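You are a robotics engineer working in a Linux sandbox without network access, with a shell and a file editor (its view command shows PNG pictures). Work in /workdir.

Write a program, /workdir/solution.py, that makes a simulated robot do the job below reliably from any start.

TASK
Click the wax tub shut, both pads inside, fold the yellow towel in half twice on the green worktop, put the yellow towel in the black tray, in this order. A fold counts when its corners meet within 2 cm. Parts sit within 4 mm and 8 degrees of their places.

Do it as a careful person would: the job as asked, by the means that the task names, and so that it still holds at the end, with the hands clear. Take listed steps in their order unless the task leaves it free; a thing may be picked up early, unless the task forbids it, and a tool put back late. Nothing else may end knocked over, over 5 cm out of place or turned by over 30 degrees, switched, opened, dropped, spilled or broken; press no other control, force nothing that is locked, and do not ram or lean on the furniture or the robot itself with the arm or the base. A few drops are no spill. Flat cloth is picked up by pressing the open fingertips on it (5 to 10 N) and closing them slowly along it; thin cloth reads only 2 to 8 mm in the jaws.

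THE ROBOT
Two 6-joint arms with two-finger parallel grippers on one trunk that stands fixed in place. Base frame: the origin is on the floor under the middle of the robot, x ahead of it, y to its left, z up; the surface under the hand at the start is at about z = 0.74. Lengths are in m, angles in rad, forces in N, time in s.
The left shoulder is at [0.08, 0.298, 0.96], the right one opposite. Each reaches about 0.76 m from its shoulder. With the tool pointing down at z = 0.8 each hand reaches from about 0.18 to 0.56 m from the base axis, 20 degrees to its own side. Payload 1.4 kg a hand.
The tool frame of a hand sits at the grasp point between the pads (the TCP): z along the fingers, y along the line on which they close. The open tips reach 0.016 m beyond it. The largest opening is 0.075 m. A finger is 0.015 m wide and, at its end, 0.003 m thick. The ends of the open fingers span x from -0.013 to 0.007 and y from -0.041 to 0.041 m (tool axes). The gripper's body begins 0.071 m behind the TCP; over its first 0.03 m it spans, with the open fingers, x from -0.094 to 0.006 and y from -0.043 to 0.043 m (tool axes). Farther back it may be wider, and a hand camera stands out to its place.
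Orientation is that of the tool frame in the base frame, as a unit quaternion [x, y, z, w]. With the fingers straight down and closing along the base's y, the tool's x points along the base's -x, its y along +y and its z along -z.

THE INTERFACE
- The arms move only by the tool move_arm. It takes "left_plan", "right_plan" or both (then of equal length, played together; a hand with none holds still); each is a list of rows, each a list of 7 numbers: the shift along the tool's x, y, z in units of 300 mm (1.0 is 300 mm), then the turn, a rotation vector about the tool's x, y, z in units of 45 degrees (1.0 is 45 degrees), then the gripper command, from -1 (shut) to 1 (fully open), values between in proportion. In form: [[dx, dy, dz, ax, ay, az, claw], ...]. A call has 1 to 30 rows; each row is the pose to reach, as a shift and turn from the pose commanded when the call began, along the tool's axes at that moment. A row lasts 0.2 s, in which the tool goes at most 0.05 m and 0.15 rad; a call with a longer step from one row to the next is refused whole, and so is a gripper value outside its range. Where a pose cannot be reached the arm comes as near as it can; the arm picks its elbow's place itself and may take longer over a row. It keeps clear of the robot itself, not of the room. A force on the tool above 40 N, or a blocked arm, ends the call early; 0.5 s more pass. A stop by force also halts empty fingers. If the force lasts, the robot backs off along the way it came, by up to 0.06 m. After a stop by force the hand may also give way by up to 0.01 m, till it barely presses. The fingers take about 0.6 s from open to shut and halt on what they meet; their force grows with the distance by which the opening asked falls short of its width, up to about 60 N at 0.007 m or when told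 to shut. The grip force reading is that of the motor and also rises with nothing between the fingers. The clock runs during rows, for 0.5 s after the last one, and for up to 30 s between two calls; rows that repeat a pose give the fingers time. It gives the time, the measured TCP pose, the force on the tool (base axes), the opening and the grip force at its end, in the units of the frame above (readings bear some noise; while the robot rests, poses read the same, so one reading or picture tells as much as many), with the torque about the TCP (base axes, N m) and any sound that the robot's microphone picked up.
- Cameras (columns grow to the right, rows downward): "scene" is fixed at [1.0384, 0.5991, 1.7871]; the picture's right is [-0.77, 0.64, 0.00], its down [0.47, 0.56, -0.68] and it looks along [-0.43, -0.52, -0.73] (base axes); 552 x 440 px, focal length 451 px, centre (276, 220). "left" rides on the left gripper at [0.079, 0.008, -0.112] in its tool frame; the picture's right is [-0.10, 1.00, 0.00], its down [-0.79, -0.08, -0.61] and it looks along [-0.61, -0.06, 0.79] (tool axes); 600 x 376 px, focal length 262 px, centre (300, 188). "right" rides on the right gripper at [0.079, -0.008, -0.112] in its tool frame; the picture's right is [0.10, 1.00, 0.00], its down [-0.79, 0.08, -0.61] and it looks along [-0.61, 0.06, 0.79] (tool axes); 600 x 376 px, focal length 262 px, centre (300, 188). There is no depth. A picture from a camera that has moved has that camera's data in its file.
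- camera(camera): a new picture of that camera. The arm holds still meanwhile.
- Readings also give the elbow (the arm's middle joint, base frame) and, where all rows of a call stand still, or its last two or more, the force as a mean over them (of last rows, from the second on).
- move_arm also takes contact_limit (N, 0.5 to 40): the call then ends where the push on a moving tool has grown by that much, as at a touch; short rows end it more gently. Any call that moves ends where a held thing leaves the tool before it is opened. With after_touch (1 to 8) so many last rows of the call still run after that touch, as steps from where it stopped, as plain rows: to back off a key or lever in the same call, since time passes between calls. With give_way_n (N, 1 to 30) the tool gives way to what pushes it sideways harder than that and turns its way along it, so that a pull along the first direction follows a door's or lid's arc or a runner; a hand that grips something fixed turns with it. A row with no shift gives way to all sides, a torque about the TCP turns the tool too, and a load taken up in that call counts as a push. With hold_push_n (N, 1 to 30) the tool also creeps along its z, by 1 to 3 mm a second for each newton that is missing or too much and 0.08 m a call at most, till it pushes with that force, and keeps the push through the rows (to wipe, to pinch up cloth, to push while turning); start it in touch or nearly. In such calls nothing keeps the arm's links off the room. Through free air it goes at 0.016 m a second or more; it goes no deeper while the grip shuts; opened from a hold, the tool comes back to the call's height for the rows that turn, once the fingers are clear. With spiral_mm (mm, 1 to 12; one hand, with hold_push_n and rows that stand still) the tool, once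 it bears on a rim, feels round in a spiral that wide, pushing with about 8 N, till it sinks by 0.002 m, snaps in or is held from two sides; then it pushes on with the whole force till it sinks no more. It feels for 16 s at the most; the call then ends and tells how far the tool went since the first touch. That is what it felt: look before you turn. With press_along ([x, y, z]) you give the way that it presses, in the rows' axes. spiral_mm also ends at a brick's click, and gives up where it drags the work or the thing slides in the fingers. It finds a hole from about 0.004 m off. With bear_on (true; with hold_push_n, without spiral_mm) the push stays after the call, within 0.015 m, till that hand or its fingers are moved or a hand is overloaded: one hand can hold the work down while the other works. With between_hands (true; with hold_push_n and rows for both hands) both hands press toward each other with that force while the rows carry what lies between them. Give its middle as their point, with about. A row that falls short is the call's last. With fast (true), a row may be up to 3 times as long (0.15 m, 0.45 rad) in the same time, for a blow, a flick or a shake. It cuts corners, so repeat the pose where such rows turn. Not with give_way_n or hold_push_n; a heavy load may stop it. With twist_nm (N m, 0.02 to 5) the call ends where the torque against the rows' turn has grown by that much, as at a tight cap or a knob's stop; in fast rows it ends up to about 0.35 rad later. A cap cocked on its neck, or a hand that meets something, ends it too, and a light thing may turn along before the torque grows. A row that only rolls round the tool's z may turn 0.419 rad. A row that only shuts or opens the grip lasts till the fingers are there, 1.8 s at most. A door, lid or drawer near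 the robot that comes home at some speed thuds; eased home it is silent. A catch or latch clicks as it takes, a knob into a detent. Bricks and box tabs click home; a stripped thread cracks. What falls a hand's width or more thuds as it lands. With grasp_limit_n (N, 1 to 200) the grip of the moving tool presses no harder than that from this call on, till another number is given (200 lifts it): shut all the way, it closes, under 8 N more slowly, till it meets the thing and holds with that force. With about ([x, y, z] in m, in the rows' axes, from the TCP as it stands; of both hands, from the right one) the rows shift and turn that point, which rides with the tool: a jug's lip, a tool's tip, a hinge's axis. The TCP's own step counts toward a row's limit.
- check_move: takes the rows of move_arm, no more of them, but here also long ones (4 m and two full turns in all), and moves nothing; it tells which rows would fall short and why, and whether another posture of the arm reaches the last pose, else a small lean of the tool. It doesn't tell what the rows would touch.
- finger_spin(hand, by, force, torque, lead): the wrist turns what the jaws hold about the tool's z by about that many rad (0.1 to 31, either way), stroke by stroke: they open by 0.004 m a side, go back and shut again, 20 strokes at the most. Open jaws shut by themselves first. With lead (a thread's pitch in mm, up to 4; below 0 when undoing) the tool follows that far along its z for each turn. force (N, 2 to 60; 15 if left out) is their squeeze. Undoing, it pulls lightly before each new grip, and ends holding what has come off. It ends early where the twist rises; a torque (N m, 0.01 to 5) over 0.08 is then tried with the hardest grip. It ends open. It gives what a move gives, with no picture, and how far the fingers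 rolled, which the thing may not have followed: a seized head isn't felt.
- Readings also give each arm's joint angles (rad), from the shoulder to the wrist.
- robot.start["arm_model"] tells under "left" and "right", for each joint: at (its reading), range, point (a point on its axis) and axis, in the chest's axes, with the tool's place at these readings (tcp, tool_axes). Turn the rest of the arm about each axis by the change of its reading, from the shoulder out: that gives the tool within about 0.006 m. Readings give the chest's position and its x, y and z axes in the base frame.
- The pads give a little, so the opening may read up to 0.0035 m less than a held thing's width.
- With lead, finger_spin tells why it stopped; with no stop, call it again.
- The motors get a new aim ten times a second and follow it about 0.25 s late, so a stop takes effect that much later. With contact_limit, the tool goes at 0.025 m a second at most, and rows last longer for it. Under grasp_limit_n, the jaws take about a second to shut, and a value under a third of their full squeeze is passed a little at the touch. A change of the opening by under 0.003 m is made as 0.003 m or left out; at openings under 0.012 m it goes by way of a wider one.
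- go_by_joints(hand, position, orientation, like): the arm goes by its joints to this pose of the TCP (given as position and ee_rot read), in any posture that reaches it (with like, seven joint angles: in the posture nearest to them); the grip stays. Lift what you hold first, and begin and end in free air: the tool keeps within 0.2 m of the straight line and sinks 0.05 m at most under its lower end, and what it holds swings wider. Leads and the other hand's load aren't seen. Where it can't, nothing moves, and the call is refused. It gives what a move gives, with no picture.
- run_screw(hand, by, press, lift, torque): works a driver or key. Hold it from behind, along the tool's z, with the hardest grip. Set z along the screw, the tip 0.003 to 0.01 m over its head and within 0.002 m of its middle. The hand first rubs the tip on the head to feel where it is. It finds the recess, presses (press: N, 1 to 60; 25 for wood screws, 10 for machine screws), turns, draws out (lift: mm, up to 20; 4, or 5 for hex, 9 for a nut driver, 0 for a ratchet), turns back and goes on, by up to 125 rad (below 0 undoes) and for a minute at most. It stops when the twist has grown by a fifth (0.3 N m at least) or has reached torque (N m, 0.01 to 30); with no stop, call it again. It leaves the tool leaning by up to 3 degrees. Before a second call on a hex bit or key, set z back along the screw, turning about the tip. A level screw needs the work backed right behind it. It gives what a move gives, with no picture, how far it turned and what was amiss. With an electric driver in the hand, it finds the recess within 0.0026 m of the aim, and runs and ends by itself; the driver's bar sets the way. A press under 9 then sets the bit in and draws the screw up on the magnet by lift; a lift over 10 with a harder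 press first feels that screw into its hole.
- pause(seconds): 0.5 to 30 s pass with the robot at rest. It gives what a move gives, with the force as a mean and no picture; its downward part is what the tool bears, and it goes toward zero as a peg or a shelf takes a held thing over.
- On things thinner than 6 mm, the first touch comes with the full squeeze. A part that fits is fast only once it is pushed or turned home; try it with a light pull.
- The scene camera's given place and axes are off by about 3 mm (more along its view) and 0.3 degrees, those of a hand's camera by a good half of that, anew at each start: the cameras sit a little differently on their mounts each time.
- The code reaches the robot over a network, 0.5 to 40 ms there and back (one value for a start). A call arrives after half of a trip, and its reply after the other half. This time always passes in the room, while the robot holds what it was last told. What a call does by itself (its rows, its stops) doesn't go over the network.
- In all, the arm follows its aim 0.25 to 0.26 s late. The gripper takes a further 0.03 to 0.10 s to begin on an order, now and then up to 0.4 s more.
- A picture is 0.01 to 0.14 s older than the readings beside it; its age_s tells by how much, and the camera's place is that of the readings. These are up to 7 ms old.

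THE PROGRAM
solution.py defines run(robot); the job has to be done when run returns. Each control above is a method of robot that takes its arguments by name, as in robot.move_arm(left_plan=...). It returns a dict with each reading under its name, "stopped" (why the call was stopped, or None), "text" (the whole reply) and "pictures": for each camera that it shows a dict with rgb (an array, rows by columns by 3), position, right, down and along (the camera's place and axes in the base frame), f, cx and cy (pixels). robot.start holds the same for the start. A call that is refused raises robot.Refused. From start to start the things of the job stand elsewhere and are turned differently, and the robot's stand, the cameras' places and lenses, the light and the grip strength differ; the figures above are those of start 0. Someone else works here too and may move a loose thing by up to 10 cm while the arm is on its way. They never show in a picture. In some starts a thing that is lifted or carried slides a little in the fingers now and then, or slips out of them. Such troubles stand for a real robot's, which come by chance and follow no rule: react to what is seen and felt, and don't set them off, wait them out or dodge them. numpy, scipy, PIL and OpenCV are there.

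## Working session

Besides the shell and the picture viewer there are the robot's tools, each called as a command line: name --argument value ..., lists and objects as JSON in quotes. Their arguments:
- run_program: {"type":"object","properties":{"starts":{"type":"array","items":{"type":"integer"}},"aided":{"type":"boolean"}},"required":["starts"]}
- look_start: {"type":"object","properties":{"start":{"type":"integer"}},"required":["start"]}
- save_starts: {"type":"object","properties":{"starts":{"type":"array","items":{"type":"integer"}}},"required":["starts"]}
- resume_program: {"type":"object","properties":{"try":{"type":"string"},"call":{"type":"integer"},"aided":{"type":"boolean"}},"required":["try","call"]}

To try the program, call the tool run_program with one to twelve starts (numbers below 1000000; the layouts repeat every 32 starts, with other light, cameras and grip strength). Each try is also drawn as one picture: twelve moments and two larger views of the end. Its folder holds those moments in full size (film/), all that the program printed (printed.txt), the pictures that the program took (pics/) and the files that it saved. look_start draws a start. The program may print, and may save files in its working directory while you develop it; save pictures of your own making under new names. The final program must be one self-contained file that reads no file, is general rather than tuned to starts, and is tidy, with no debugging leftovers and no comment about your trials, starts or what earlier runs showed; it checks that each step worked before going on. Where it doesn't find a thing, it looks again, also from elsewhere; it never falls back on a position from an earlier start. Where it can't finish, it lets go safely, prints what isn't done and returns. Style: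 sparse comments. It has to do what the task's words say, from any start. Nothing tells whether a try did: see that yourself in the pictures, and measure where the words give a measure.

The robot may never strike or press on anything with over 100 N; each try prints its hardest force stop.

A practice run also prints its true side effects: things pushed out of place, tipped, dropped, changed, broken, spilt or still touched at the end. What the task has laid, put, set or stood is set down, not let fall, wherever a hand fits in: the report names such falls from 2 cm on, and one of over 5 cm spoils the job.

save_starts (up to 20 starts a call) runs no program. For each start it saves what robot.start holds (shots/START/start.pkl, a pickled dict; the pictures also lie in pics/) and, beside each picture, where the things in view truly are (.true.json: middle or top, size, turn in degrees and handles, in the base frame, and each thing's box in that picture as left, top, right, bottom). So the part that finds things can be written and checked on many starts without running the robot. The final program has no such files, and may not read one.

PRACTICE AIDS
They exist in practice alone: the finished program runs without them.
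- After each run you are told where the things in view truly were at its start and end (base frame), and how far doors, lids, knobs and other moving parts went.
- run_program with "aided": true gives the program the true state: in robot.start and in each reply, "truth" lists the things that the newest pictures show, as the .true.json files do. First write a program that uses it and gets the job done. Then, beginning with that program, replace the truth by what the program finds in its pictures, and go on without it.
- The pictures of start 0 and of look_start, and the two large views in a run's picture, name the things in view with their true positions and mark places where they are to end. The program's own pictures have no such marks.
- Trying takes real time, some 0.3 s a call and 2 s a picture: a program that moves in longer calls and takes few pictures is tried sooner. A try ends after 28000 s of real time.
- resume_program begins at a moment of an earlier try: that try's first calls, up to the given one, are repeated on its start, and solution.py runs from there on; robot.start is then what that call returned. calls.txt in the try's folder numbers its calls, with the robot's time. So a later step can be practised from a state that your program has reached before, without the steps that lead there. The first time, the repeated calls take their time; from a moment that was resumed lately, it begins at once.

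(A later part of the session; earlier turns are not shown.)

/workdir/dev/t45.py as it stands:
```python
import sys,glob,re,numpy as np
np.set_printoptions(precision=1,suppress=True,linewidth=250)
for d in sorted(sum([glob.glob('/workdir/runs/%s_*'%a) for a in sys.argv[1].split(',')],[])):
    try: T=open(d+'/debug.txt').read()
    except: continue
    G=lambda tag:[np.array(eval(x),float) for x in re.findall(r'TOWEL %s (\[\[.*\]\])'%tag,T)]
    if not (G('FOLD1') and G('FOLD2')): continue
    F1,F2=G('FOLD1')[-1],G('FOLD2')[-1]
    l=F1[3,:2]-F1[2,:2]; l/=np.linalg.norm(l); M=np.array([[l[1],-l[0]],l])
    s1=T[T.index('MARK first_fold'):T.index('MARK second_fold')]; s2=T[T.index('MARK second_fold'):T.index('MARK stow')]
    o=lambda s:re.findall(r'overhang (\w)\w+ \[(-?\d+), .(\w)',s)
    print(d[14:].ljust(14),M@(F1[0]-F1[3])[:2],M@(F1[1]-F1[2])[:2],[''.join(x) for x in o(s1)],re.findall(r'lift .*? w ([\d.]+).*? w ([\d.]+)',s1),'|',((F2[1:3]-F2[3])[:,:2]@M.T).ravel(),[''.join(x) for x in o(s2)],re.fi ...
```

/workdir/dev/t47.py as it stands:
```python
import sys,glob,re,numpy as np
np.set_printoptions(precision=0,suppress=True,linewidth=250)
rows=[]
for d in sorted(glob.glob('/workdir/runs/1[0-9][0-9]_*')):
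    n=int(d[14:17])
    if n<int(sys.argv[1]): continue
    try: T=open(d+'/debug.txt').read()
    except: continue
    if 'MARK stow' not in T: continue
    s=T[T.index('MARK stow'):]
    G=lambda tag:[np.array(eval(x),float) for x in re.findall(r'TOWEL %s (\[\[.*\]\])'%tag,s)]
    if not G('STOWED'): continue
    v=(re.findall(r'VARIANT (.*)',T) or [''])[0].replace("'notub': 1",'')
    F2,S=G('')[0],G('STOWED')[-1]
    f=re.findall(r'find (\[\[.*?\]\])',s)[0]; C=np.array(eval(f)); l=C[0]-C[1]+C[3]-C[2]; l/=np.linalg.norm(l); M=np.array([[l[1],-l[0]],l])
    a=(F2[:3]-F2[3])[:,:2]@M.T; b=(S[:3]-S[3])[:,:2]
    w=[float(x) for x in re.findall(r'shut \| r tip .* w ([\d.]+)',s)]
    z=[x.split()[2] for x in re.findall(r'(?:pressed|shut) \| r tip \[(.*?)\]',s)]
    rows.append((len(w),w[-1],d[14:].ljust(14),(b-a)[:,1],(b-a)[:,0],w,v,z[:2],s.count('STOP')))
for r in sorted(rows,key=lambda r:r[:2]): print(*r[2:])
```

run_program --starts '[412,413,429,477,493,553,566,568,571,577,1056,1095]' --aided true

```text
start 412: the program ran to its end; ended at 154 s after 129 calls; force stops 0; side effects: none; picture: runs/156_start412/film.png
truly, at the start (base frame, m): wax tub middle [0.417, 0.42, 0.772], turned 35.0 degrees; wax pad middle [0.484, 0.191, 0.748], turned 110.0 degrees; wax pad middle [0.418, 0.279, 0.748], turned -163.0 degrees; tub lid middle [0.345, 0.186, 0.747], turned -46.0 degrees; yellow towel middle [0.435, -0.071, 0.744], its own corners [[0.223, 0.053, 0.744], [0.301, -0.281, 0.743], [0.649, -0.204, 0.745], [0.566, 0.142, 0.744]], 98% lying open; green worktop top [0.552, -0.1, 0.74], turned -90.0 degrees; black tray top [0.41, -0.45, 0.744], turned -90.0 degrees; red tray middle [0.31, 0.81, 0.753], turned -90.0 degrees
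truly, at the end (base frame, m): wax tub middle [0.417, 0.42, 0.772], turned 35.0 degrees; wax pad middle [0.484, 0.191, 0.748], turned 110.0 degrees; wax pad middle [0.418, 0.279, 0.748], turned -163.0 degrees; tub lid middle [0.345, 0.186, 0.747], turned -46.0 degrees; yellow towel middle [0.415, -0.457, 0.756], its own corners [[0.494, -0.363, 0.752], [0.492, -0.361, 0.757], [0.495, -0.372, 0.765], [0.493, -0.366, 0.747]], 26% lying open; green worktop top [0.552, -0.1, 0.74], turned -90.0 degrees; black tray top [0.41, -0.45, 0.744], turned -90.0 degrees; black tray middle [0.41, -0.45, 0.76], turned -90.0 degrees

start 413: the program ran to its end; ended at 140 s after 122 calls; force stops 0; side effects: none; picture: runs/156_start413/film.png
truly, at the start (base frame, m): wax tub middle [0.272, 0.275, 0.772], turned 92.0 degrees; wax pad middle [0.361, 0.343, 0.748], turned -69.0 degrees; wax pad middle [0.405, 0.44, 0.748], turned 161.0 degrees; tub lid middle [0.303, 0.457, 0.747], turned -2.0 degrees; yellow towel middle [0.467, 0.083, 0.744], its own corners [[0.27, 0.229, 0.744], [0.311, -0.111, 0.743], [0.666, -0.072, 0.745], [0.621, 0.281, 0.744]], 98% lying open; green worktop top [0.502, 0.05, 0.74], turned -90.0 degrees; black tray top [0.36, -0.3, 0.744], turned -90.0 degrees; black tray middle [0.36, -0.3, 0.76], turned -90.0 degrees
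truly, at the end (base frame, m): wax tub middle [0.272, 0.275, 0.772], turned 92.0 degrees; wax pad middle [0.361, 0.343, 0.748], turned -69.0 degrees; wax pad middle [0.405, 0.44, 0.748], turned 161.0 degrees; tub lid middle [0.303, 0.457, 0.747], turned -2.0 degrees; yellow towel middle [0.361, -0.307, 0.756], its own corners [[0.428, -0.215, 0.751], [0.441, -0.205, 0.749], [0.442, -0.216, 0.76], [0.433, -0.22, 0.747]], 27% lying open; green worktop top [0.502, 0.05, 0.74], turned -90.0 degrees; black tray top [0.36, -0.3, 0.744], turned -90.0 degrees; black tray middle [0.36, -0.3, 0.76], turned -90.0 degrees

start 429: the program ran to its end; ended at 143 s after 122 calls; force stops 0; side effects: none; picture: runs/156_start429/film.png
truly, at the start (base frame, m): wax tub middle [0.321, 0.298, 0.772], turned 103.0 degrees; wax pad middle [0.533, 0.477, 0.748], turned 91.0 degrees; wax pad middle [0.515, 0.34, 0.748], turned 45.0 degrees; tub lid middle [0.343, 0.492, 0.747], turned -7.0 degrees; yellow towel middle [0.552, 0.073, 0.744], its own corners [[0.38, 0.248, 0.744], [0.368, -0.095, 0.743], [0.725, -0.111, 0.745], [0.734, 0.245, 0.744]], 98% lying open; green worktop top [0.602, 0.05, 0.74], turned -90.0 degrees; black tray top [0.46, -0.3, 0.744], turned -90.0 degrees; black tray middle [0.46, -0.3, 0.76], turned -90.0 degrees
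truly, at the end (base frame, m): wax tub middle [0.321, 0.298, 0.772], turned 103.0 degrees; wax pad middle [0.533, 0.477, 0.748], turned 91.0 degrees; wax pad middle [0.515, 0.34, 0.748], turned 45.0 degrees; tub lid middle [0.343, 0.492, 0.747], turned -7.0 degrees; yellow towel middle [0.456, -0.31, 0.756], its own corners [[0.531, -0.217, 0.752], [0.527, -0.208, 0.756], [0.536, -0.224, 0.764], [0.532, -0.217, 0.747]], 26% lying open; green worktop top [0.602, 0.05, 0.74], turned -90.0 degrees; black tray top [0.46, -0.3, 0.744], turned -90.0 degrees; black tray middle [0.46, -0.3, 0.76], turned -90.0 degrees

start 477: the program ran to its end; ended at 136 s after 121 calls; force stops 0; side effects: none; picture: runs/156_start477/film.png
truly, at the start (base frame, m): wax tub middle [0.272, 0.275, 0.772], turned 92.0 degrees; wax pad middle [0.361, 0.343, 0.748], turned -69.0 degrees; wax pad middle [0.405, 0.44, 0.748], turned 161.0 degrees; tub lid middle [0.303, 0.457, 0.747], turned -2.0 degrees; yellow towel middle [0.467, 0.083, 0.744], its own corners [[0.27, 0.229, 0.744], [0.311, -0.111, 0.743], [0.666, -0.072, 0.745], [0.621, 0.281, 0.744]], 98% lying open; green worktop top [0.502, 0.05, 0.74], turned -90.0 degrees; black tray top [0.36, -0.3, 0.744], turned -90.0 degrees; black tray middle [0.36, -0.3, 0.76], turned -90.0 degrees
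truly, at the end (base frame, m): wax tub middle [0.272, 0.275, 0.772], turned 92.0 degrees; wax pad middle [0.361, 0.343, 0.748], turned -69.0 degrees; wax pad middle [0.405, 0.44, 0.748], turned 161.0 degrees; tub lid middle [0.303, 0.457, 0.747], turned -2.0 degrees; yellow towel middle [0.361, -0.308, 0.756], its own corners [[0.442, -0.216, 0.752], [0.435, -0.209, 0.754], [0.441, -0.224, 0.765], [0.438, -0.217, 0.747]], 26% lying open; green worktop top [0.502, 0.05, 0.74], turned -90.0 degrees; black tray top [0.36, -0.3, 0.744], turned -90.0 degrees; black tray middle [0.36, -0.3, 0.76], turned -90.0 degrees

start 493: the program ran to its end; ended at 140 s after 123 calls; force stops 0; side effects: none; picture: runs/156_start493/film.png
truly, at the start (base frame, m): wax tub middle [0.321, 0.298, 0.772], turned 103.0 degrees; wax pad middle [0.533, 0.477, 0.748], turned 91.0 degrees; wax pad middle [0.515, 0.34, 0.748], turned 45.0 degrees; tub lid middle [0.343, 0.492, 0.747], turned -7.0 degrees; yellow towel middle [0.552, 0.073, 0.744], its own corners [[0.38, 0.248, 0.744], [0.368, -0.095, 0.743], [0.725, -0.111, 0.745], [0.734, 0.245, 0.744]], 98% lying open; green worktop top [0.602, 0.05, 0.74], turned -90.0 degrees; black tray top [0.46, -0.3, 0.744], turned -90.0 degrees; black tray middle [0.46, -0.3, 0.76], turned -90.0 degrees
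truly, at the end (base frame, m): wax tub middle [0.321, 0.298, 0.772], turned 103.0 degrees; wax pad middle [0.533, 0.477, 0.748], turned 91.0 degrees; wax pad middle [0.515, 0.34, 0.748], turned 45.0 degrees; tub lid middle [0.343, 0.492, 0.747], turned -7.0 degrees; yellow towel middle [0.458, -0.307, 0.756], its own corners [[0.532, -0.219, 0.752], [0.539, -0.207, 0.751], [0.543, -0.22, 0.763], [0.532, -0.22, 0.747]], 27% lying open; green worktop top [0.602, 0.05, 0.74], turned -90.0 degrees; black tray top [0.46, -0.3, 0.744], turned -90.0 degrees; black tray middle [0.46, -0.3, 0.76], turned -90.0 degrees

start 553: the program ran to its end; ended at 141 s after 124 calls; force stops 0; side effects: none; picture: runs/156_start553/film.png
truly, at the start (base frame, m): wax tub middle [0.337, 0.311, 0.772], turned 58.0 degrees; wax pad middle [0.194, 0.422, 0.748], turned -1.0 degrees; wax pad middle [0.479, 0.297, 0.748], turned -117.0 degrees; tub lid middle [0.306, 0.437, 0.747], turned -92.0 degrees; yellow towel middle [0.501, 0.014, 0.744], its own corners [[0.3, 0.155, 0.744], [0.351, -0.185, 0.743], [0.704, -0.135, 0.745], [0.649, 0.216, 0.744]], 97% lying open; green worktop top [0.502, 0.0, 0.74], turned -90.0 degrees; black tray top [0.36, -0.35, 0.744], turned -90.0 degrees; black tray middle [0.36, -0.35, 0.76], turned -90.0 degrees
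truly, at the end (base frame, m): wax tub middle [0.337, 0.311, 0.772], turned 58.0 degrees; wax pad middle [0.194, 0.422, 0.748], turned -1.0 degrees; wax pad middle [0.479, 0.297, 0.748], turned -117.0 degrees; tub lid middle [0.306, 0.437, 0.747], turned -92.0 degrees; yellow towel middle [0.355, -0.35, 0.756], its own corners [[0.425, -0.252, 0.752], [0.425, -0.248, 0.758], [0.431, -0.261, 0.764], [0.427, -0.253, 0.747]], 26% lying open; green worktop top [0.502, 0.0, 0.74], turned -90.0 degrees; black tray top [0.36, -0.35, 0.744], turned -90.0 degrees; black tray middle [0.36, -0.35, 0.76], turned -90.0 degrees

start 566: the program ran to its end; ended at 141 s after 125 calls; force stops 0; side effects: none; picture: runs/156_start566/film.png
truly, at the start (base frame, m): wax tub middle [0.308, 0.513, 0.772], turned -179.0 degrees; wax pad middle [0.348, 0.246, 0.748], turned 36.0 degrees; wax pad middle [0.491, 0.424, 0.748], turned 131.0 degrees; tub lid middle [0.335, 0.374, 0.747], turned -47.0 degrees; yellow towel middle [0.431, 0.003, 0.744], its own corners [[0.233, 0.148, 0.744], [0.276, -0.192, 0.743], [0.631, -0.151, 0.745], [0.584, 0.202, 0.744]], 98% lying open; green worktop top [0.502, 0.0, 0.74], turned -90.0 degrees; black tray top [0.36, -0.35, 0.744], turned -90.0 degrees
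truly, at the end (base frame, m): wax tub middle [0.308, 0.513, 0.772], turned -179.0 degrees; wax pad middle [0.348, 0.246, 0.748], turned 36.0 degrees; wax pad middle [0.491, 0.424, 0.748], turned 131.0 degrees; tub lid middle [0.335, 0.374, 0.747], turned -47.0 degrees; yellow towel middle [0.363, -0.354, 0.756], its own corners [[0.438, -0.258, 0.752], [0.436, -0.253, 0.758], [0.438, -0.264, 0.765], [0.437, -0.259, 0.747]], 26% lying open; green worktop top [0.502, 0.0, 0.74], turned -90.0 degrees; black tray top [0.36, -0.35, 0.744], turned -90.0 degrees; black tray middle [0.36, -0.35, 0.76], turned -90.0 degrees

start 568: the program ran to its end; ended at 143 s after 122 calls; force stops 0; side effects: none; picture: runs/156_start568/film.png
truly, at the start (base frame, m): wax tub middle [0.499, 0.211, 0.772], turned -107.0 degrees; wax pad middle [0.4, 0.306, 0.748], turned -57.0 degrees; wax pad middle [0.279, 0.285, 0.748], turned 52.0 degrees; tub lid middle [0.35, 0.464, 0.747], turned 10.0 degrees; yellow towel middle [0.448, -0.032, 0.744], its own corners [[0.251, 0.113, 0.744], [0.293, -0.227, 0.743], [0.647, -0.186, 0.745], [0.601, 0.167, 0.744]], 98% lying open; green worktop top [0.552, -0.05, 0.74], turned -90.0 degrees; black tray top [0.41, -0.4, 0.744], turned -90.0 degrees
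truly, at the end (base frame, m): wax tub middle [0.499, 0.211, 0.772], turned -107.0 degrees; wax pad middle [0.4, 0.306, 0.748], turned -57.0 degrees; wax pad middle [0.279, 0.285, 0.748], turned 52.0 degrees; tub lid middle [0.35, 0.464, 0.747], turned 10.0 degrees; yellow towel middle [0.41, -0.408, 0.757], its own corners [[0.476, -0.314, 0.753], [0.483, -0.305, 0.753], [0.485, -0.314, 0.764], [0.48, -0.314, 0.747]], 26% lying open; green worktop top [0.552, -0.05, 0.74], turned -90.0 degrees; black tray top [0.41, -0.4, 0.744], turned -90.0 degrees; black tray middle [0.41, -0.4, 0.76], turned -90.0 degrees

start 571: the program ran to its end; ended at 155 s after 124 calls; force stops 0; side effects: none; picture: runs/156_start571/film.png
truly, at the start (base frame, m): wax tub middle [0.435, 0.223, 0.772], turned -26.0 degrees; wax pad middle [0.321, 0.062, 0.748], turned -19.0 degrees; wax pad middle [0.578, 0.117, 0.748], turned -74.0 degrees; tub lid middle [0.398, 0.321, 0.747], turned 70.0 degrees; yellow towel middle [0.509, -0.138, 0.744], its own corners [[0.297, -0.015, 0.744], [0.376, -0.349, 0.743], [0.724, -0.269, 0.745], [0.639, 0.076, 0.744]], 98% lying open; green worktop top [0.552, -0.15, 0.74], turned -90.0 degrees; black tray top [0.41, -0.5, 0.744], turned -90.0 degrees; red tray middle [0.31, 0.76, 0.753], turned -90.0 degrees; black tray middle [0.41, -0.5, 0.76], turned -90.0 degrees
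truly, at the end (base frame, m): wax tub middle [0.435, 0.223, 0.772], turned -26.0 degrees; wax pad middle [0.321, 0.062, 0.748], turned -19.0 degrees; wax pad middle [0.578, 0.117, 0.748], turned -74.0 degrees; tub lid middle [0.398, 0.321, 0.747], turned 70.0 degrees; yellow towel middle [0.41, -0.505, 0.756], its own corners [[0.487, -0.414, 0.753], [0.487, -0.411, 0.758], [0.498, -0.423, 0.764], [0.492, -0.413, 0.747]], 26% lying open; green worktop top [0.552, -0.15, 0.74], turned -90.0 degrees; black tray top [0.41, -0.5, 0.744], turned -90.0 degrees; black tray middle [0.41, -0.5, 0.76], turned -90.0 degrees; red tray middle [0.31, 0.76, 0.753], turned -90.0 degrees

start 577: the program ran to its end; ended at 148 s after 128 calls; force stops 0; side effects: none; picture: runs/156_start577/film.png
truly, at the start (base frame, m): wax tub middle [0.473, 0.49, 0.772], turned -164.0 degrees; wax pad middle [0.36, 0.364, 0.748], turned -97.0 degrees; wax pad middle [0.516, 0.244, 0.748], turned 112.0 degrees; tub lid middle [0.497, 0.383, 0.747], turned -170.0 degrees; yellow towel middle [0.548, 0.026, 0.744], its own corners [[0.344, 0.162, 0.744], [0.402, -0.176, 0.743], [0.754, -0.119, 0.745], [0.692, 0.231, 0.744]], 98% lying open; green worktop top [0.652, 0.0, 0.74], turned -90.0 degrees; black tray top [0.51, -0.35, 0.744], turned -90.0 degrees
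truly, at the end (base frame, m): wax tub middle [0.473, 0.49, 0.772], turned -164.0 degrees; wax pad middle [0.36, 0.364, 0.748], turned -97.0 degrees; wax pad middle [0.516, 0.244, 0.748], turned 112.0 degrees; tub lid middle [0.497, 0.383, 0.747], turned -170.0 degrees; yellow towel middle [0.514, -0.359, 0.756], its own corners [[0.585, -0.26, 0.751], [0.588, -0.26, 0.757], [0.594, -0.273, 0.766], [0.586, -0.264, 0.747]], 26% lying open; green worktop top [0.652, 0.0, 0.74], turned -90.0 degrees; black tray top [0.51, -0.35, 0.744], turned -90.0 degrees; black tray middle [0.51, -0.35, 0.76], turned -90.0 degrees

start 1056: the program ran to its end; ended at 135 s after 124 calls; force stops 0; side effects: none; picture: runs/156_start1056/film.png
truly, at the start (base frame, m): wax tub middle [0.521, 0.421, 0.772], turned -122.0 degrees; wax pad middle [0.546, 0.19, 0.748], turned -23.0 degrees; wax pad middle [0.328, 0.356, 0.748], turned 1.0 degrees; tub lid middle [0.442, 0.222, 0.747], turned 128.0 degrees; yellow towel middle [0.498, -0.047, 0.744], its own corners [[0.304, 0.104, 0.744], [0.338, -0.238, 0.743], [0.693, -0.206, 0.745], [0.656, 0.147, 0.744]], 97% lying open; green worktop top [0.602, -0.05, 0.74], turned -90.0 degrees; black tray top [0.46, -0.4, 0.744], turned -90.0 degrees
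truly, at the end (base frame, m): wax tub middle [0.521, 0.421, 0.772], turned -122.0 degrees; wax pad middle [0.546, 0.19, 0.748], turned -23.0 degrees; wax pad middle [0.328, 0.356, 0.748], turned 1.0 degrees; tub lid middle [0.442, 0.222, 0.747], turned 128.0 degrees; yellow towel middle [0.461, -0.403, 0.756], its own corners [[0.536, -0.306, 0.753], [0.53, -0.3, 0.757], [0.538, -0.315, 0.764], [0.535, -0.307, 0.747]], 26% lying open; green worktop top [0.602, -0.05, 0.74], turned -90.0 degrees; black tray top [0.46, -0.4, 0.744], turned -90.0 degrees; black tray middle [0.46, -0.4, 0.76], turned -90.0 degrees

start 1095: the program ran to its end; ended at 139 s after 122 calls; force stops 0; side effects: none; picture: runs/156_start1095/film.png
truly, at the start (base frame, m): wax tub middle [0.348, 0.074, 0.772], turned -9.0 degrees; wax pad middle [0.602, 0.16, 0.748], turned -11.0 degrees; wax pad middle [0.492, 0.323, 0.748], turned -154.0 degrees; tub lid middle [0.326, 0.177, 0.747], turned -41.0 degrees; yellow towel middle [0.472, -0.128, 0.744], its own corners [[0.272, 0.014, 0.744], [0.32, -0.326, 0.743], [0.674, -0.278, 0.745], [0.621, 0.073, 0.744]], 98% lying open; green worktop top [0.602, -0.15, 0.74], turned -90.0 degrees; black tray top [0.46, -0.5, 0.744], turned -90.0 degrees
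truly, at the end (base frame, m): wax tub middle [0.348, 0.074, 0.772], turned -9.0 degrees; wax pad middle [0.602, 0.16, 0.748], turned -11.0 degrees; wax pad middle [0.492, 0.323, 0.748], turned -154.0 degrees; tub lid middle [0.326, 0.177, 0.747], turned -41.0 degrees; yellow towel middle [0.464, -0.506, 0.756], its own corners [[0.539, -0.416, 0.752], [0.539, -0.405, 0.754], [0.545, -0.414, 0.764], [0.543, -0.418, 0.747]], 26% lying open; green worktop top [0.602, -0.15, 0.74], turned -90.0 degrees; black tray top [0.46, -0.5, 0.744], turned -90.0 degrees; black tray middle [0.46, -0.5, 0.76], turned -90.0 degrees; red tray middle [0.36, 0.76, 0.753], turned -90.0 degrees
```

```bash
cd /workdir && python3 dev/t47.py 156 | sed 's/{.*}//'; python3 dev/t42.py 156 3; python3 dev/t45.py 156
```

```text
156_start571   [ 0.  2. -3.] [1. 1. 6.] [11.6]  ['748.6', '750.6'] 0
156_start577   [4. 9. 2.] [-2.  3.  7.] [12.1]  ['748.6', '746.5'] 1
156_start412   [ 0.  7. -2.] [-1.  1.  8.] [12.2]  ['747.4', '750.9'] 0
156_start1056  [ 0.  2. -1.] [-1. -1.  3.] [12.3]  ['748.2', '753.1'] 0
156_start553   [-3.  1. -5.] [3. 1. 6.] [12.4]  ['748.', '751.'] 0
156_start429   [ 1.  3. -2.] [ 2.  4. 10.] [12.5]  ['745.3', '747.4'] 0
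156_start568   [-5. -2. -8.] [ 4.  3. 11.] [12.9]  ['746.7', '749.2'] 0
156_start477   [3. 5. 3.] [2. 3. 6.] [13.1]  ['747.3', '750.9'] 0
156_start1095  [2. 8. 2.] [1. 5. 6.] [13.2]  ['749.', '752.9'] 0
156_start413   [1. 6. 0.] [ 1. -2.  6.] [13.2]  ['745.4', '748.3'] 0
156_start493   [1. 4. 2.] [1. 3. 9.] [13.3]  ['745.7', '748.9'] 0
156_start566   [-2. -0. -7.] [-0.  1.  8.] [13.3]  ['746.4', '751.2'] 0
                Ax1   Ay1   Bx1   By1   Ax2   Ay2   Bx2   By2   Cx2   Cy2    Ax    Ay    Bx    By    Cx    Cy    m1    m2    mS  m2_3  mS_3
 12 over 20: [1 0 0 6 3]
156_start429     -4    -1    -2    11    -3    -1    -9     6    -6    -5    -1     0    -5     9     4    -7    11    11    18    20    20
156_start1056     0     1    -2     9     2     1    -5     5     0    -7     1     1    -5     7     3    -8     9    13    17    18    19
156_start413     -6     4    10    15    -5     5    11     8     3     4    -5     5     8    15     9     4    18    17    17    17    17
mean           -2.8   0.9   1.7  13.6  -2.0   1.2  -2.3   4.2  -2.3  -2.7  -1.2   1.5  -0.5   8.0   4.8  -4.3  14.5  11.1  14.8  20.6  19.2
sd              2.9   2.2   4.8   2.9   3.4   2.4   5.5   4.4   3.4   5.7   2.7   1.7   4.4   3.8   3.0   4.8   3.4   2.4   2.3   3.0   1.4
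156_start1056  [0.1 1. ] [-2.2  9.2] ['l7h', 'r-1h'] [('3.9', '2.5')] | [-4.5  5.4  0.4 -7.1] ['r6h'] ['7.0']
156_start1095  [-5.1 -0.2] [-4.5 16.9] ['l-2h', 'r0h'] [('3.8', '2.4')] | [-9.4  4.5 -3.8  1.6] ['r18h'] ['6.6']
156_start412   [-0.5  2.2] [ 5.5 14.1] ['l11h', 'r4h'] [('5.0', '2.6')] | [-2.4 -1.5 -6.  -3.7] ['r18h'] ['5.9']
156_start413   [-5.6  3.7] [ 9.8 14.9] ['l6h', 'r-3h'] [('4.0', '4.2')] | [11.   7.8  3.4  3.6] ['r22h'] ['5.2']
156_start429   [-4.  -1.1] [-2.3 10.9] ['l3h', 'r8h'] [('2.9', '2.9')] | [-9.2  5.7 -5.8 -5.2] ['r13h'] ['6.4']
156_start477   [ 1.7 -2.3] [-0.1 13.2] ['l-4h', 'r4h'] [('3.0', '3.2')] | [-5.7  2.8 -3.4 -9.6] ['r19h'] ['6.1']
156_start493   [-2. -0.] [ 2.8 10.1] ['l0h', 'r9h'] [('3.7', '2.5')] | [ 4.8  9.1  2.  -2. ] ['r32h'] ['7.3']
156_start553   [-5.6  2.9] [ 0.6 10. ] ['l2h', 'r4h'] [('3.4', '4.0')] | [-3.3  4.6 -2.4 -2.7] ['r23h'] ['6.5']
156_start566   [-0.6  3.1] [ 5.7 13.4] ['l2h', 'r1h'] [('3.8', '2.7')] | [-2.2  6.3 -6.8  1.9] ['r17h'] ['6.5']
156_start568   [-7.5  4.1] [ 9.6 17.8] ['l5h', 'r-5h'] [('3.8', '4.2')] | [ 0.6 11.  -5.8  8.9] ['r9h'] ['5.9']
156_start571   [-4.9 -2.8] [-4.9 15.9] ['l-8h', 'r-7h'] [('3.8', '2.0')] | [-6.3 -0.3  0.  -7.3] ['r20h'] ['7.2']
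156_start577   [ 1.  -0.2] [-0.2 17.3] ['l0h', 'r2h'] [('4.3', '3.7')] | [ -0.8  -4.9   1.2 -11.3] ['r16h'] ['6.2']
```

```bash
cd /workdir && echo "{'all': dict(notub=1, grip=(0.028, 0.064, 0.24), least=(0.008, 0.0077))}" > dev/variants.txt
```

```text
(no output)
```

run_program --starts '[412,413,429,477,493,553,566,568,571,577,1056,1095]' --aided true

```text
start 412: the program ran to its end; ended at 155 s after 128 calls; force stops 0; side effects: none; picture: runs/157_start412/film.png
truly, at the start (base frame, m): wax tub middle [0.417, 0.42, 0.772], turned 35.0 degrees; wax pad middle [0.484, 0.191, 0.748], turned 110.0 degrees; wax pad middle [0.418, 0.279, 0.748], turned -163.0 degrees; tub lid middle [0.345, 0.186, 0.747], turned -46.0 degrees; yellow towel middle [0.435, -0.071, 0.744], its own corners [[0.223, 0.053, 0.744], [0.301, -0.281, 0.743], [0.649, -0.204, 0.745], [0.566, 0.142, 0.744]], 98% lying open; green worktop top [0.552, -0.1, 0.74], turned -90.0 degrees; black tray top [0.41, -0.45, 0.744], turned -90.0 degrees; red tray middle [0.31, 0.81, 0.753], turned -90.0 degrees
truly, at the end (base frame, m): wax tub middle [0.417, 0.42, 0.772], turned 35.0 degrees; wax pad middle [0.484, 0.191, 0.748], turned 110.0 degrees; wax pad middle [0.418, 0.279, 0.748], turned -163.0 degrees; tub lid middle [0.345, 0.186, 0.747], turned -46.0 degrees; yellow towel middle [0.414, -0.452, 0.756], its own corners [[0.493, -0.36, 0.752], [0.493, -0.355, 0.757], [0.495, -0.368, 0.765], [0.494, -0.362, 0.747]], 26% lying open; green worktop top [0.552, -0.1, 0.74], turned -90.0 degrees; black tray top [0.41, -0.45, 0.744], turned -90.0 degrees; black tray middle [0.41, -0.45, 0.76], turned -90.0 degrees

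start 413: the program ran to its end; ended at 155 s after 121 calls; force stops 0; side effects: none; picture: runs/157_start413/film.png
truly, at the start (base frame, m): wax tub middle [0.272, 0.275, 0.772], turned 92.0 degrees; wax pad middle [0.361, 0.343, 0.748], turned -69.0 degrees; wax pad middle [0.405, 0.44, 0.748], turned 161.0 degrees; tub lid middle [0.303, 0.457, 0.747], turned -2.0 degrees; yellow towel middle [0.467, 0.083, 0.744], its own corners [[0.27, 0.229, 0.744], [0.311, -0.111, 0.743], [0.666, -0.072, 0.745], [0.621, 0.281, 0.744]], 98% lying open; green worktop top [0.502, 0.05, 0.74], turned -90.0 degrees; black tray top [0.36, -0.3, 0.744], turned -90.0 degrees; black tray middle [0.36, -0.3, 0.76], turned -90.0 degrees
truly, at the end (base frame, m): wax tub middle [0.272, 0.275, 0.772], turned 92.0 degrees; wax pad middle [0.361, 0.343, 0.748], turned -69.0 degrees; wax pad middle [0.405, 0.44, 0.748], turned 161.0 degrees; tub lid middle [0.303, 0.457, 0.747], turned -2.0 degrees; yellow towel middle [0.362, -0.302, 0.756], its own corners [[0.436, -0.214, 0.751], [0.442, -0.202, 0.753], [0.447, -0.215, 0.762], [0.439, -0.217, 0.747]], 27% lying open; green worktop top [0.502, 0.05, 0.74], turned -90.0 degrees; black tray top [0.36, -0.3, 0.744], turned -90.0 degrees; black tray middle [0.36, -0.3, 0.76], turned -90.0 degrees

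start 429: the program ran to its end; ended at 157 s after 123 calls; force stops 0; side effects: none; picture: runs/157_start429/film.png
truly, at the start (base frame, m): wax tub middle [0.321, 0.298, 0.772], turned 103.0 degrees; wax pad middle [0.533, 0.477, 0.748], turned 91.0 degrees; wax pad middle [0.515, 0.34, 0.748], turned 45.0 degrees; tub lid middle [0.343, 0.492, 0.747], turned -7.0 degrees; yellow towel middle [0.552, 0.073, 0.744], its own corners [[0.38, 0.248, 0.744], [0.368, -0.095, 0.743], [0.725, -0.111, 0.745], [0.734, 0.245, 0.744]], 98% lying open; green worktop top [0.602, 0.05, 0.74], turned -90.0 degrees; black tray top [0.46, -0.3, 0.744], turned -90.0 degrees; black tray middle [0.46, -0.3, 0.76], turned -90.0 degrees
truly, at the end (base frame, m): wax tub middle [0.321, 0.298, 0.772], turned 103.0 degrees; wax pad middle [0.533, 0.477, 0.748], turned 91.0 degrees; wax pad middle [0.515, 0.34, 0.748], turned 45.0 degrees; tub lid middle [0.343, 0.492, 0.747], turned -7.0 degrees; yellow towel middle [0.454, -0.305, 0.756], its own corners [[0.526, -0.214, 0.752], [0.527, -0.207, 0.756], [0.537, -0.222, 0.765], [0.53, -0.208, 0.747]], 26% lying open; green worktop top [0.602, 0.05, 0.74], turned -90.0 degrees; black tray top [0.46, -0.3, 0.744], turned -90.0 degrees; black tray middle [0.46, -0.3, 0.76], turned -90.0 degrees

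start 477: the program ran to its end; ended at 147 s after 123 calls; force stops 0; side effects: none; picture: runs/157_start477/film.png
truly, at the start (base frame, m): wax tub middle [0.272, 0.275, 0.772], turned 92.0 degrees; wax pad middle [0.361, 0.343, 0.748], turned -69.0 degrees; wax pad middle [0.405, 0.44, 0.748], turned 161.0 degrees; tub lid middle [0.303, 0.457, 0.747], turned -2.0 degrees; yellow towel middle [0.467, 0.083, 0.744], its own corners [[0.27, 0.229, 0.744], [0.311, -0.111, 0.743], [0.666, -0.072, 0.745], [0.621, 0.281, 0.744]], 98% lying open; green worktop top [0.502, 0.05, 0.74], turned -90.0 degrees; black tray top [0.36, -0.3, 0.744], turned -90.0 degrees; black tray middle [0.36, -0.3, 0.76], turned -90.0 degrees
truly, at the end (base frame, m): wax tub middle [0.272, 0.275, 0.772], turned 92.0 degrees; wax pad middle [0.361, 0.343, 0.748], turned -69.0 degrees; wax pad middle [0.405, 0.44, 0.748], turned 161.0 degrees; tub lid middle [0.303, 0.457, 0.747], turned -2.0 degrees; yellow towel middle [0.365, -0.302, 0.756], its own corners [[0.44, -0.208, 0.752], [0.442, -0.204, 0.757], [0.441, -0.216, 0.767], [0.441, -0.21, 0.747]], 26% lying open; green worktop top [0.502, 0.05, 0.74], turned -90.0 degrees; black tray top [0.36, -0.3, 0.744], turned -90.0 degrees; black tray middle [0.36, -0.3, 0.76], turned -90.0 degrees

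start 493: the program ran to its end; ended at 155 s after 123 calls; force stops 0; side effects: none; picture: runs/157_start493/film.png
truly, at the start (base frame, m): wax tub middle [0.321, 0.298, 0.772], turned 103.0 degrees; wax pad middle [0.533, 0.477, 0.748], turned 91.0 degrees; wax pad middle [0.515, 0.34, 0.748], turned 45.0 degrees; tub lid middle [0.343, 0.492, 0.747], turned -7.0 degrees; yellow towel middle [0.552, 0.073, 0.744], its own corners [[0.38, 0.248, 0.744], [0.368, -0.095, 0.743], [0.725, -0.111, 0.745], [0.734, 0.245, 0.744]], 98% lying open; green worktop top [0.602, 0.05, 0.74], turned -90.0 degrees; black tray top [0.46, -0.3, 0.744], turned -90.0 degrees; black tray middle [0.46, -0.3, 0.76], turned -90.0 degrees
truly, at the end (base frame, m): wax tub middle [0.321, 0.298, 0.772], turned 103.0 degrees; wax pad middle [0.533, 0.477, 0.748], turned 91.0 degrees; wax pad middle [0.515, 0.34, 0.748], turned 45.0 degrees; tub lid middle [0.343, 0.492, 0.747], turned -7.0 degrees; yellow towel middle [0.458, -0.304, 0.756], its own corners [[0.529, -0.209, 0.752], [0.533, -0.203, 0.756], [0.538, -0.216, 0.764], [0.532, -0.211, 0.747]], 26% lying open; green worktop top [0.602, 0.05, 0.74], turned -90.0 degrees; black tray top [0.46, -0.3, 0.744], turned -90.0 degrees; black tray middle [0.46, -0.3, 0.76], turned -90.0 degrees

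start 553: the program ran to its end; ended at 142 s after 120 calls; force stops 0; side effects: none; picture: runs/157_start553/film.png
truly, at the start (base frame, m): wax tub middle [0.337, 0.311, 0.772], turned 58.0 degrees; wax pad middle [0.194, 0.422, 0.748], turned -1.0 degrees; wax pad middle [0.479, 0.297, 0.748], turned -117.0 degrees; tub lid middle [0.306, 0.437, 0.747], turned -92.0 degrees; yellow towel middle [0.501, 0.014, 0.744], its own corners [[0.3, 0.155, 0.744], [0.351, -0.185, 0.743], [0.704, -0.135, 0.745], [0.649, 0.216, 0.744]], 97% lying open; green worktop top [0.502, 0.0, 0.74], turned -90.0 degrees; black tray top [0.36, -0.35, 0.744], turned -90.0 degrees; black tray middle [0.36, -0.35, 0.76], turned -90.0 degrees
truly, at the end (base frame, m): wax tub middle [0.337, 0.311, 0.772], turned 58.0 degrees; wax pad middle [0.194, 0.422, 0.748], turned -1.0 degrees; wax pad middle [0.479, 0.297, 0.748], turned -117.0 degrees; tub lid middle [0.306, 0.437, 0.747], turned -92.0 degrees; yellow towel middle [0.359, -0.345, 0.756], its own corners [[0.433, -0.248, 0.752], [0.432, -0.244, 0.758], [0.435, -0.258, 0.764], [0.431, -0.25, 0.747]], 26% lying open; green worktop top [0.502, 0.0, 0.74], turned -90.0 degrees; black tray top [0.36, -0.35, 0.744], turned -90.0 degrees; black tray middle [0.36, -0.35, 0.76], turned -90.0 degrees

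start 566: the program ran to its end; ended at 162 s after 129 calls; force stops 0; side effects: none; picture: runs/157_start566/film.png
truly, at the start (base frame, m): wax tub middle [0.308, 0.513, 0.772], turned -179.0 degrees; wax pad middle [0.348, 0.246, 0.748], turned 36.0 degrees; wax pad middle [0.491, 0.424, 0.748], turned 131.0 degrees; tub lid middle [0.335, 0.374, 0.747], turned -47.0 degrees; yellow towel middle [0.431, 0.003, 0.744], its own corners [[0.233, 0.148, 0.744], [0.276, -0.192, 0.743], [0.631, -0.151, 0.745], [0.584, 0.202, 0.744]], 98% lying open; green worktop top [0.502, 0.0, 0.74], turned -90.0 degrees; black tray top [0.36, -0.35, 0.744], turned -90.0 degrees
truly, at the end (base frame, m): wax tub middle [0.308, 0.513, 0.772], turned -179.0 degrees; wax pad middle [0.348, 0.246, 0.748], turned 36.0 degrees; wax pad middle [0.491, 0.424, 0.748], turned 131.0 degrees; tub lid middle [0.335, 0.374, 0.747], turned -47.0 degrees; yellow towel middle [0.367, -0.355, 0.756], its own corners [[0.448, -0.269, 0.752], [0.448, -0.259, 0.754], [0.449, -0.266, 0.764], [0.449, -0.274, 0.747]], 26% lying open; green worktop top [0.502, 0.0, 0.74], turned -90.0 degrees; black tray top [0.36, -0.35, 0.744], turned -90.0 degrees; black tray middle [0.36, -0.35, 0.76], turned -90.0 degrees

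start 568: the program ran to its end; ended at 145 s after 121 calls; force stops 0; side effects: none; picture: runs/157_start568/film.png
truly, at the start (base frame, m): wax tub middle [0.499, 0.211, 0.772], turned -107.0 degrees; wax pad middle [0.4, 0.306, 0.748], turned -57.0 degrees; wax pad middle [0.279, 0.285, 0.748], turned 52.0 degrees; tub lid middle [0.35, 0.464, 0.747], turned 10.0 degrees; yellow towel middle [0.448, -0.032, 0.744], its own corners [[0.251, 0.113, 0.744], [0.293, -0.227, 0.743], [0.647, -0.186, 0.745], [0.601, 0.167, 0.744]], 98% lying open; green worktop top [0.552, -0.05, 0.74], turned -90.0 degrees; black tray top [0.41, -0.4, 0.744], turned -90.0 degrees
truly, at the end (base frame, m): wax tub middle [0.499, 0.211, 0.772], turned -107.0 degrees; wax pad middle [0.4, 0.306, 0.748], turned -57.0 degrees; wax pad middle [0.279, 0.285, 0.748], turned 52.0 degrees; tub lid middle [0.35, 0.464, 0.747], turned 10.0 degrees; yellow towel middle [0.41, -0.402, 0.756], its own corners [[0.481, -0.305, 0.752], [0.484, -0.301, 0.756], [0.484, -0.313, 0.765], [0.486, -0.307, 0.747]], 26% lying open; green worktop top [0.552, -0.05, 0.74], turned -90.0 degrees; black tray top [0.41, -0.4, 0.744], turned -90.0 degrees; black tray middle [0.41, -0.4, 0.76], turned -90.0 degrees

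start 571: the program ran to its end; ended at 153 s after 123 calls; force stops 0; side effects: none; picture: runs/157_start571/film.png
truly, at the start (base frame, m): wax tub middle [0.435, 0.223, 0.772], turned -26.0 degrees; wax pad middle [0.321, 0.062, 0.748], turned -19.0 degrees; wax pad middle [0.578, 0.117, 0.748], turned -74.0 degrees; tub lid middle [0.398, 0.321, 0.747], turned 70.0 degrees; yellow towel middle [0.509, -0.138, 0.744], its own corners [[0.297, -0.015, 0.744], [0.376, -0.349, 0.743], [0.724, -0.269, 0.745], [0.639, 0.076, 0.744]], 98% lying open; green worktop top [0.552, -0.15, 0.74], turned -90.0 degrees; black tray top [0.41, -0.5, 0.744], turned -90.0 degrees; red tray middle [0.31, 0.76, 0.753], turned -90.0 degrees; black tray middle [0.41, -0.5, 0.76], turned -90.0 degrees
truly, at the end (base frame, m): wax tub middle [0.435, 0.223, 0.772], turned -26.0 degrees; wax pad middle [0.321, 0.062, 0.748], turned -19.0 degrees; wax pad middle [0.578, 0.117, 0.748], turned -74.0 degrees; tub lid middle [0.398, 0.321, 0.747], turned 70.0 degrees; yellow towel middle [0.413, -0.506, 0.757], its own corners [[0.489, -0.411, 0.753], [0.483, -0.415, 0.759], [0.486, -0.423, 0.765], [0.494, -0.401, 0.748]], 26% lying open; green worktop top [0.552, -0.15, 0.74], turned -90.0 degrees; black tray top [0.41, -0.5, 0.744], turned -90.0 degrees; black tray middle [0.41, -0.5, 0.76], turned -90.0 degrees; red tray middle [0.31, 0.76, 0.753], turned -90.0 degrees

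start 577: the program ran to its end; ended at 152 s after 129 calls; force stops 0; side effects: none; picture: runs/157_start577/film.png
truly, at the start (base frame, m): wax tub middle [0.473, 0.49, 0.772], turned -164.0 degrees; wax pad middle [0.36, 0.364, 0.748], turned -97.0 degrees; wax pad middle [0.516, 0.244, 0.748], turned 112.0 degrees; tub lid middle [0.497, 0.383, 0.747], turned -170.0 degrees; yellow towel middle [0.548, 0.026, 0.744], its own corners [[0.344, 0.162, 0.744], [0.402, -0.176, 0.743], [0.754, -0.119, 0.745], [0.692, 0.231, 0.744]], 98% lying open; green worktop top [0.652, 0.0, 0.74], turned -90.0 degrees; black tray top [0.51, -0.35, 0.744], turned -90.0 degrees
truly, at the end (base frame, m): wax tub middle [0.473, 0.49, 0.772], turned -164.0 degrees; wax pad middle [0.36, 0.364, 0.748], turned -97.0 degrees; wax pad middle [0.516, 0.244, 0.748], turned 112.0 degrees; tub lid middle [0.497, 0.383, 0.747], turned -170.0 degrees; yellow towel middle [0.513, -0.353, 0.756], its own corners [[0.582, -0.252, 0.752], [0.58, -0.25, 0.758], [0.586, -0.263, 0.767], [0.582, -0.254, 0.747]], 26% lying open; green worktop top [0.652, 0.0, 0.74], turned -90.0 degrees; black tray top [0.51, -0.35, 0.744], turned -90.0 degrees; black tray middle [0.51, -0.35, 0.76], turned -90.0 degrees

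start 1056: the program ran to its end; ended at 152 s after 128 calls; force stops 0; side effects: none; picture: runs/157_start1056/film.png
truly, at the start (base frame, m): wax tub middle [0.521, 0.421, 0.772], turned -122.0 degrees; wax pad middle [0.546, 0.19, 0.748], turned -23.0 degrees; wax pad middle [0.328, 0.356, 0.748], turned 1.0 degrees; tub lid middle [0.442, 0.222, 0.747], turned 128.0 degrees; yellow towel middle [0.498, -0.047, 0.744], its own corners [[0.304, 0.104, 0.744], [0.338, -0.238, 0.743], [0.693, -0.206, 0.745], [0.656, 0.147, 0.744]], 97% lying open; green worktop top [0.602, -0.05, 0.74], turned -90.0 degrees; black tray top [0.46, -0.4, 0.744], turned -90.0 degrees
truly, at the end (base frame, m): wax tub middle [0.521, 0.421, 0.772], turned -122.0 degrees; wax pad middle [0.546, 0.19, 0.748], turned -23.0 degrees; wax pad middle [0.328, 0.356, 0.748], turned 1.0 degrees; tub lid middle [0.442, 0.222, 0.747], turned 128.0 degrees; yellow towel middle [0.462, -0.399, 0.756], its own corners [[0.536, -0.304, 0.752], [0.537, -0.299, 0.757], [0.539, -0.311, 0.764], [0.538, -0.307, 0.747]], 26% lying open; green worktop top [0.602, -0.05, 0.74], turned -90.0 degrees; black tray top [0.46, -0.4, 0.744], turned -90.0 degrees; black tray middle [0.46, -0.4, 0.76], turned -90.0 degrees

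start 1095: the program ran to its end; ended at 148 s after 124 calls; force stops 0; side effects: none; picture: runs/157_start1095/film.png
truly, at the start (base frame, m): wax tub middle [0.348, 0.074, 0.772], turned -9.0 degrees; wax pad middle [0.602, 0.16, 0.748], turned -11.0 degrees; wax pad middle [0.492, 0.323, 0.748], turned -154.0 degrees; tub lid middle [0.326, 0.177, 0.747], turned -41.0 degrees; yellow towel middle [0.472, -0.128, 0.744], its own corners [[0.272, 0.014, 0.744], [0.32, -0.326, 0.743], [0.674, -0.278, 0.745], [0.621, 0.073, 0.744]], 98% lying open; green worktop top [0.602, -0.15, 0.74], turned -90.0 degrees; black tray top [0.46, -0.5, 0.744], turned -90.0 degrees
truly, at the end (base frame, m): wax tub middle [0.348, 0.074, 0.772], turned -9.0 degrees; wax pad middle [0.602, 0.16, 0.748], turned -11.0 degrees; wax pad middle [0.492, 0.323, 0.748], turned -154.0 degrees; tub lid middle [0.326, 0.177, 0.747], turned -41.0 degrees; yellow towel middle [0.468, -0.503, 0.756], its own corners [[0.544, -0.416, 0.751], [0.546, -0.406, 0.753], [0.551, -0.415, 0.763], [0.549, -0.419, 0.747]], 27% lying open; green worktop top [0.602, -0.15, 0.74], turned -90.0 degrees; black tray top [0.46, -0.5, 0.744], turned -90.0 degrees; black tray middle [0.46, -0.5, 0.76], turned -90.0 degrees; red tray middle [0.36, 0.76, 0.753], turned -90.0 degrees
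```

```bash
cd /workdir && python3 dev/t47.py 157 | sed 's/{.*}//'; python3 dev/t42.py 157 3
```

```text
157_start571   [-10. -10. -17.] [ 1.  1. -1.] [11.0]  ['748.4', '751.3'] 0
157_start493   [ 1.  0. -2.] [ 0.  2. 12.] [11.8]  ['746.', '750.2'] 0
157_start553   [ 3.  1. -5.] [0. 0. 5.] [12.1]  ['748.', '749.3'] 0
157_start566   [2. 7. 4.] [-1.  1.  5.] [12.2]  ['746.9', '748.'] 0
157_start1095  [3. 9. 5.] [0. 6. 6.] [12.4]  ['749.4', '747.'] 1
157_start429   [ -4.  -5. -10.] [ 1.  6. 10.] [12.8]  ['745.7', '749.6'] 0
157_start577   [3. 7. 4.] [-2. -1.  3.] [13.0]  ['748.5', '746.8'] 1
157_start412   [-1.  1. -4.] [-2.  1.  7.] [13.2]  ['747.2', '752.2'] 0
157_start477   [-1.  2. -5.] [ 2.  0. 11.] [13.3]  ['747.3', '753.1'] 0
157_start568   [-2.  4. -2.] [3. 2. 8.] [13.3]  ['746.4', '749.9'] 0
157_start1056  [-0.  4. -2.] [-0. -2.  6.] [13.5]  ['748.9', '753.5'] 0
157_start413   [ 2.  5. -1.] [ 1. -1.  6.] [13.6]  ['745.5', '746.'] 0
                Ax1   Ay1   Bx1   By1   Ax2   Ay2   Bx2   By2   Cx2   Cy2    Ax    Ay    Bx    By    Cx    Cy    m1    m2    mS  m2_3  mS_3
 12 over 20: [2 0 1 7 4]
157_start571     -7    -1    -5    15    -6    -0   -12    -4    -7    -5    -5   -10   -11   -14    -8   -22    16    12    23    19    29
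157_start429     -5    -2    -0    10    -5    -2    -9     6    -3    -4    -4    -6    -3     1     7   -14    10    12    18    20    24
157_start413     -3     1     4    12    -4     1     4    10     2     3    -3     3     3    15     8     2    12    11    15    17    17
mean           -3.4   0.7   3.7  14.0  -2.5   1.1  -2.8   4.1  -4.6  -2.7  -2.3   0.8  -1.5   6.2   1.9  -5.5  15.2  10.7  14.8  21.3  20.2
sd              3.0   2.0   5.2   3.3   3.0   2.0   4.6   3.9   3.9   4.1   2.1   4.1   3.4   7.3   4.2   7.6   4.1   1.8   3.1   2.7   3.3
```

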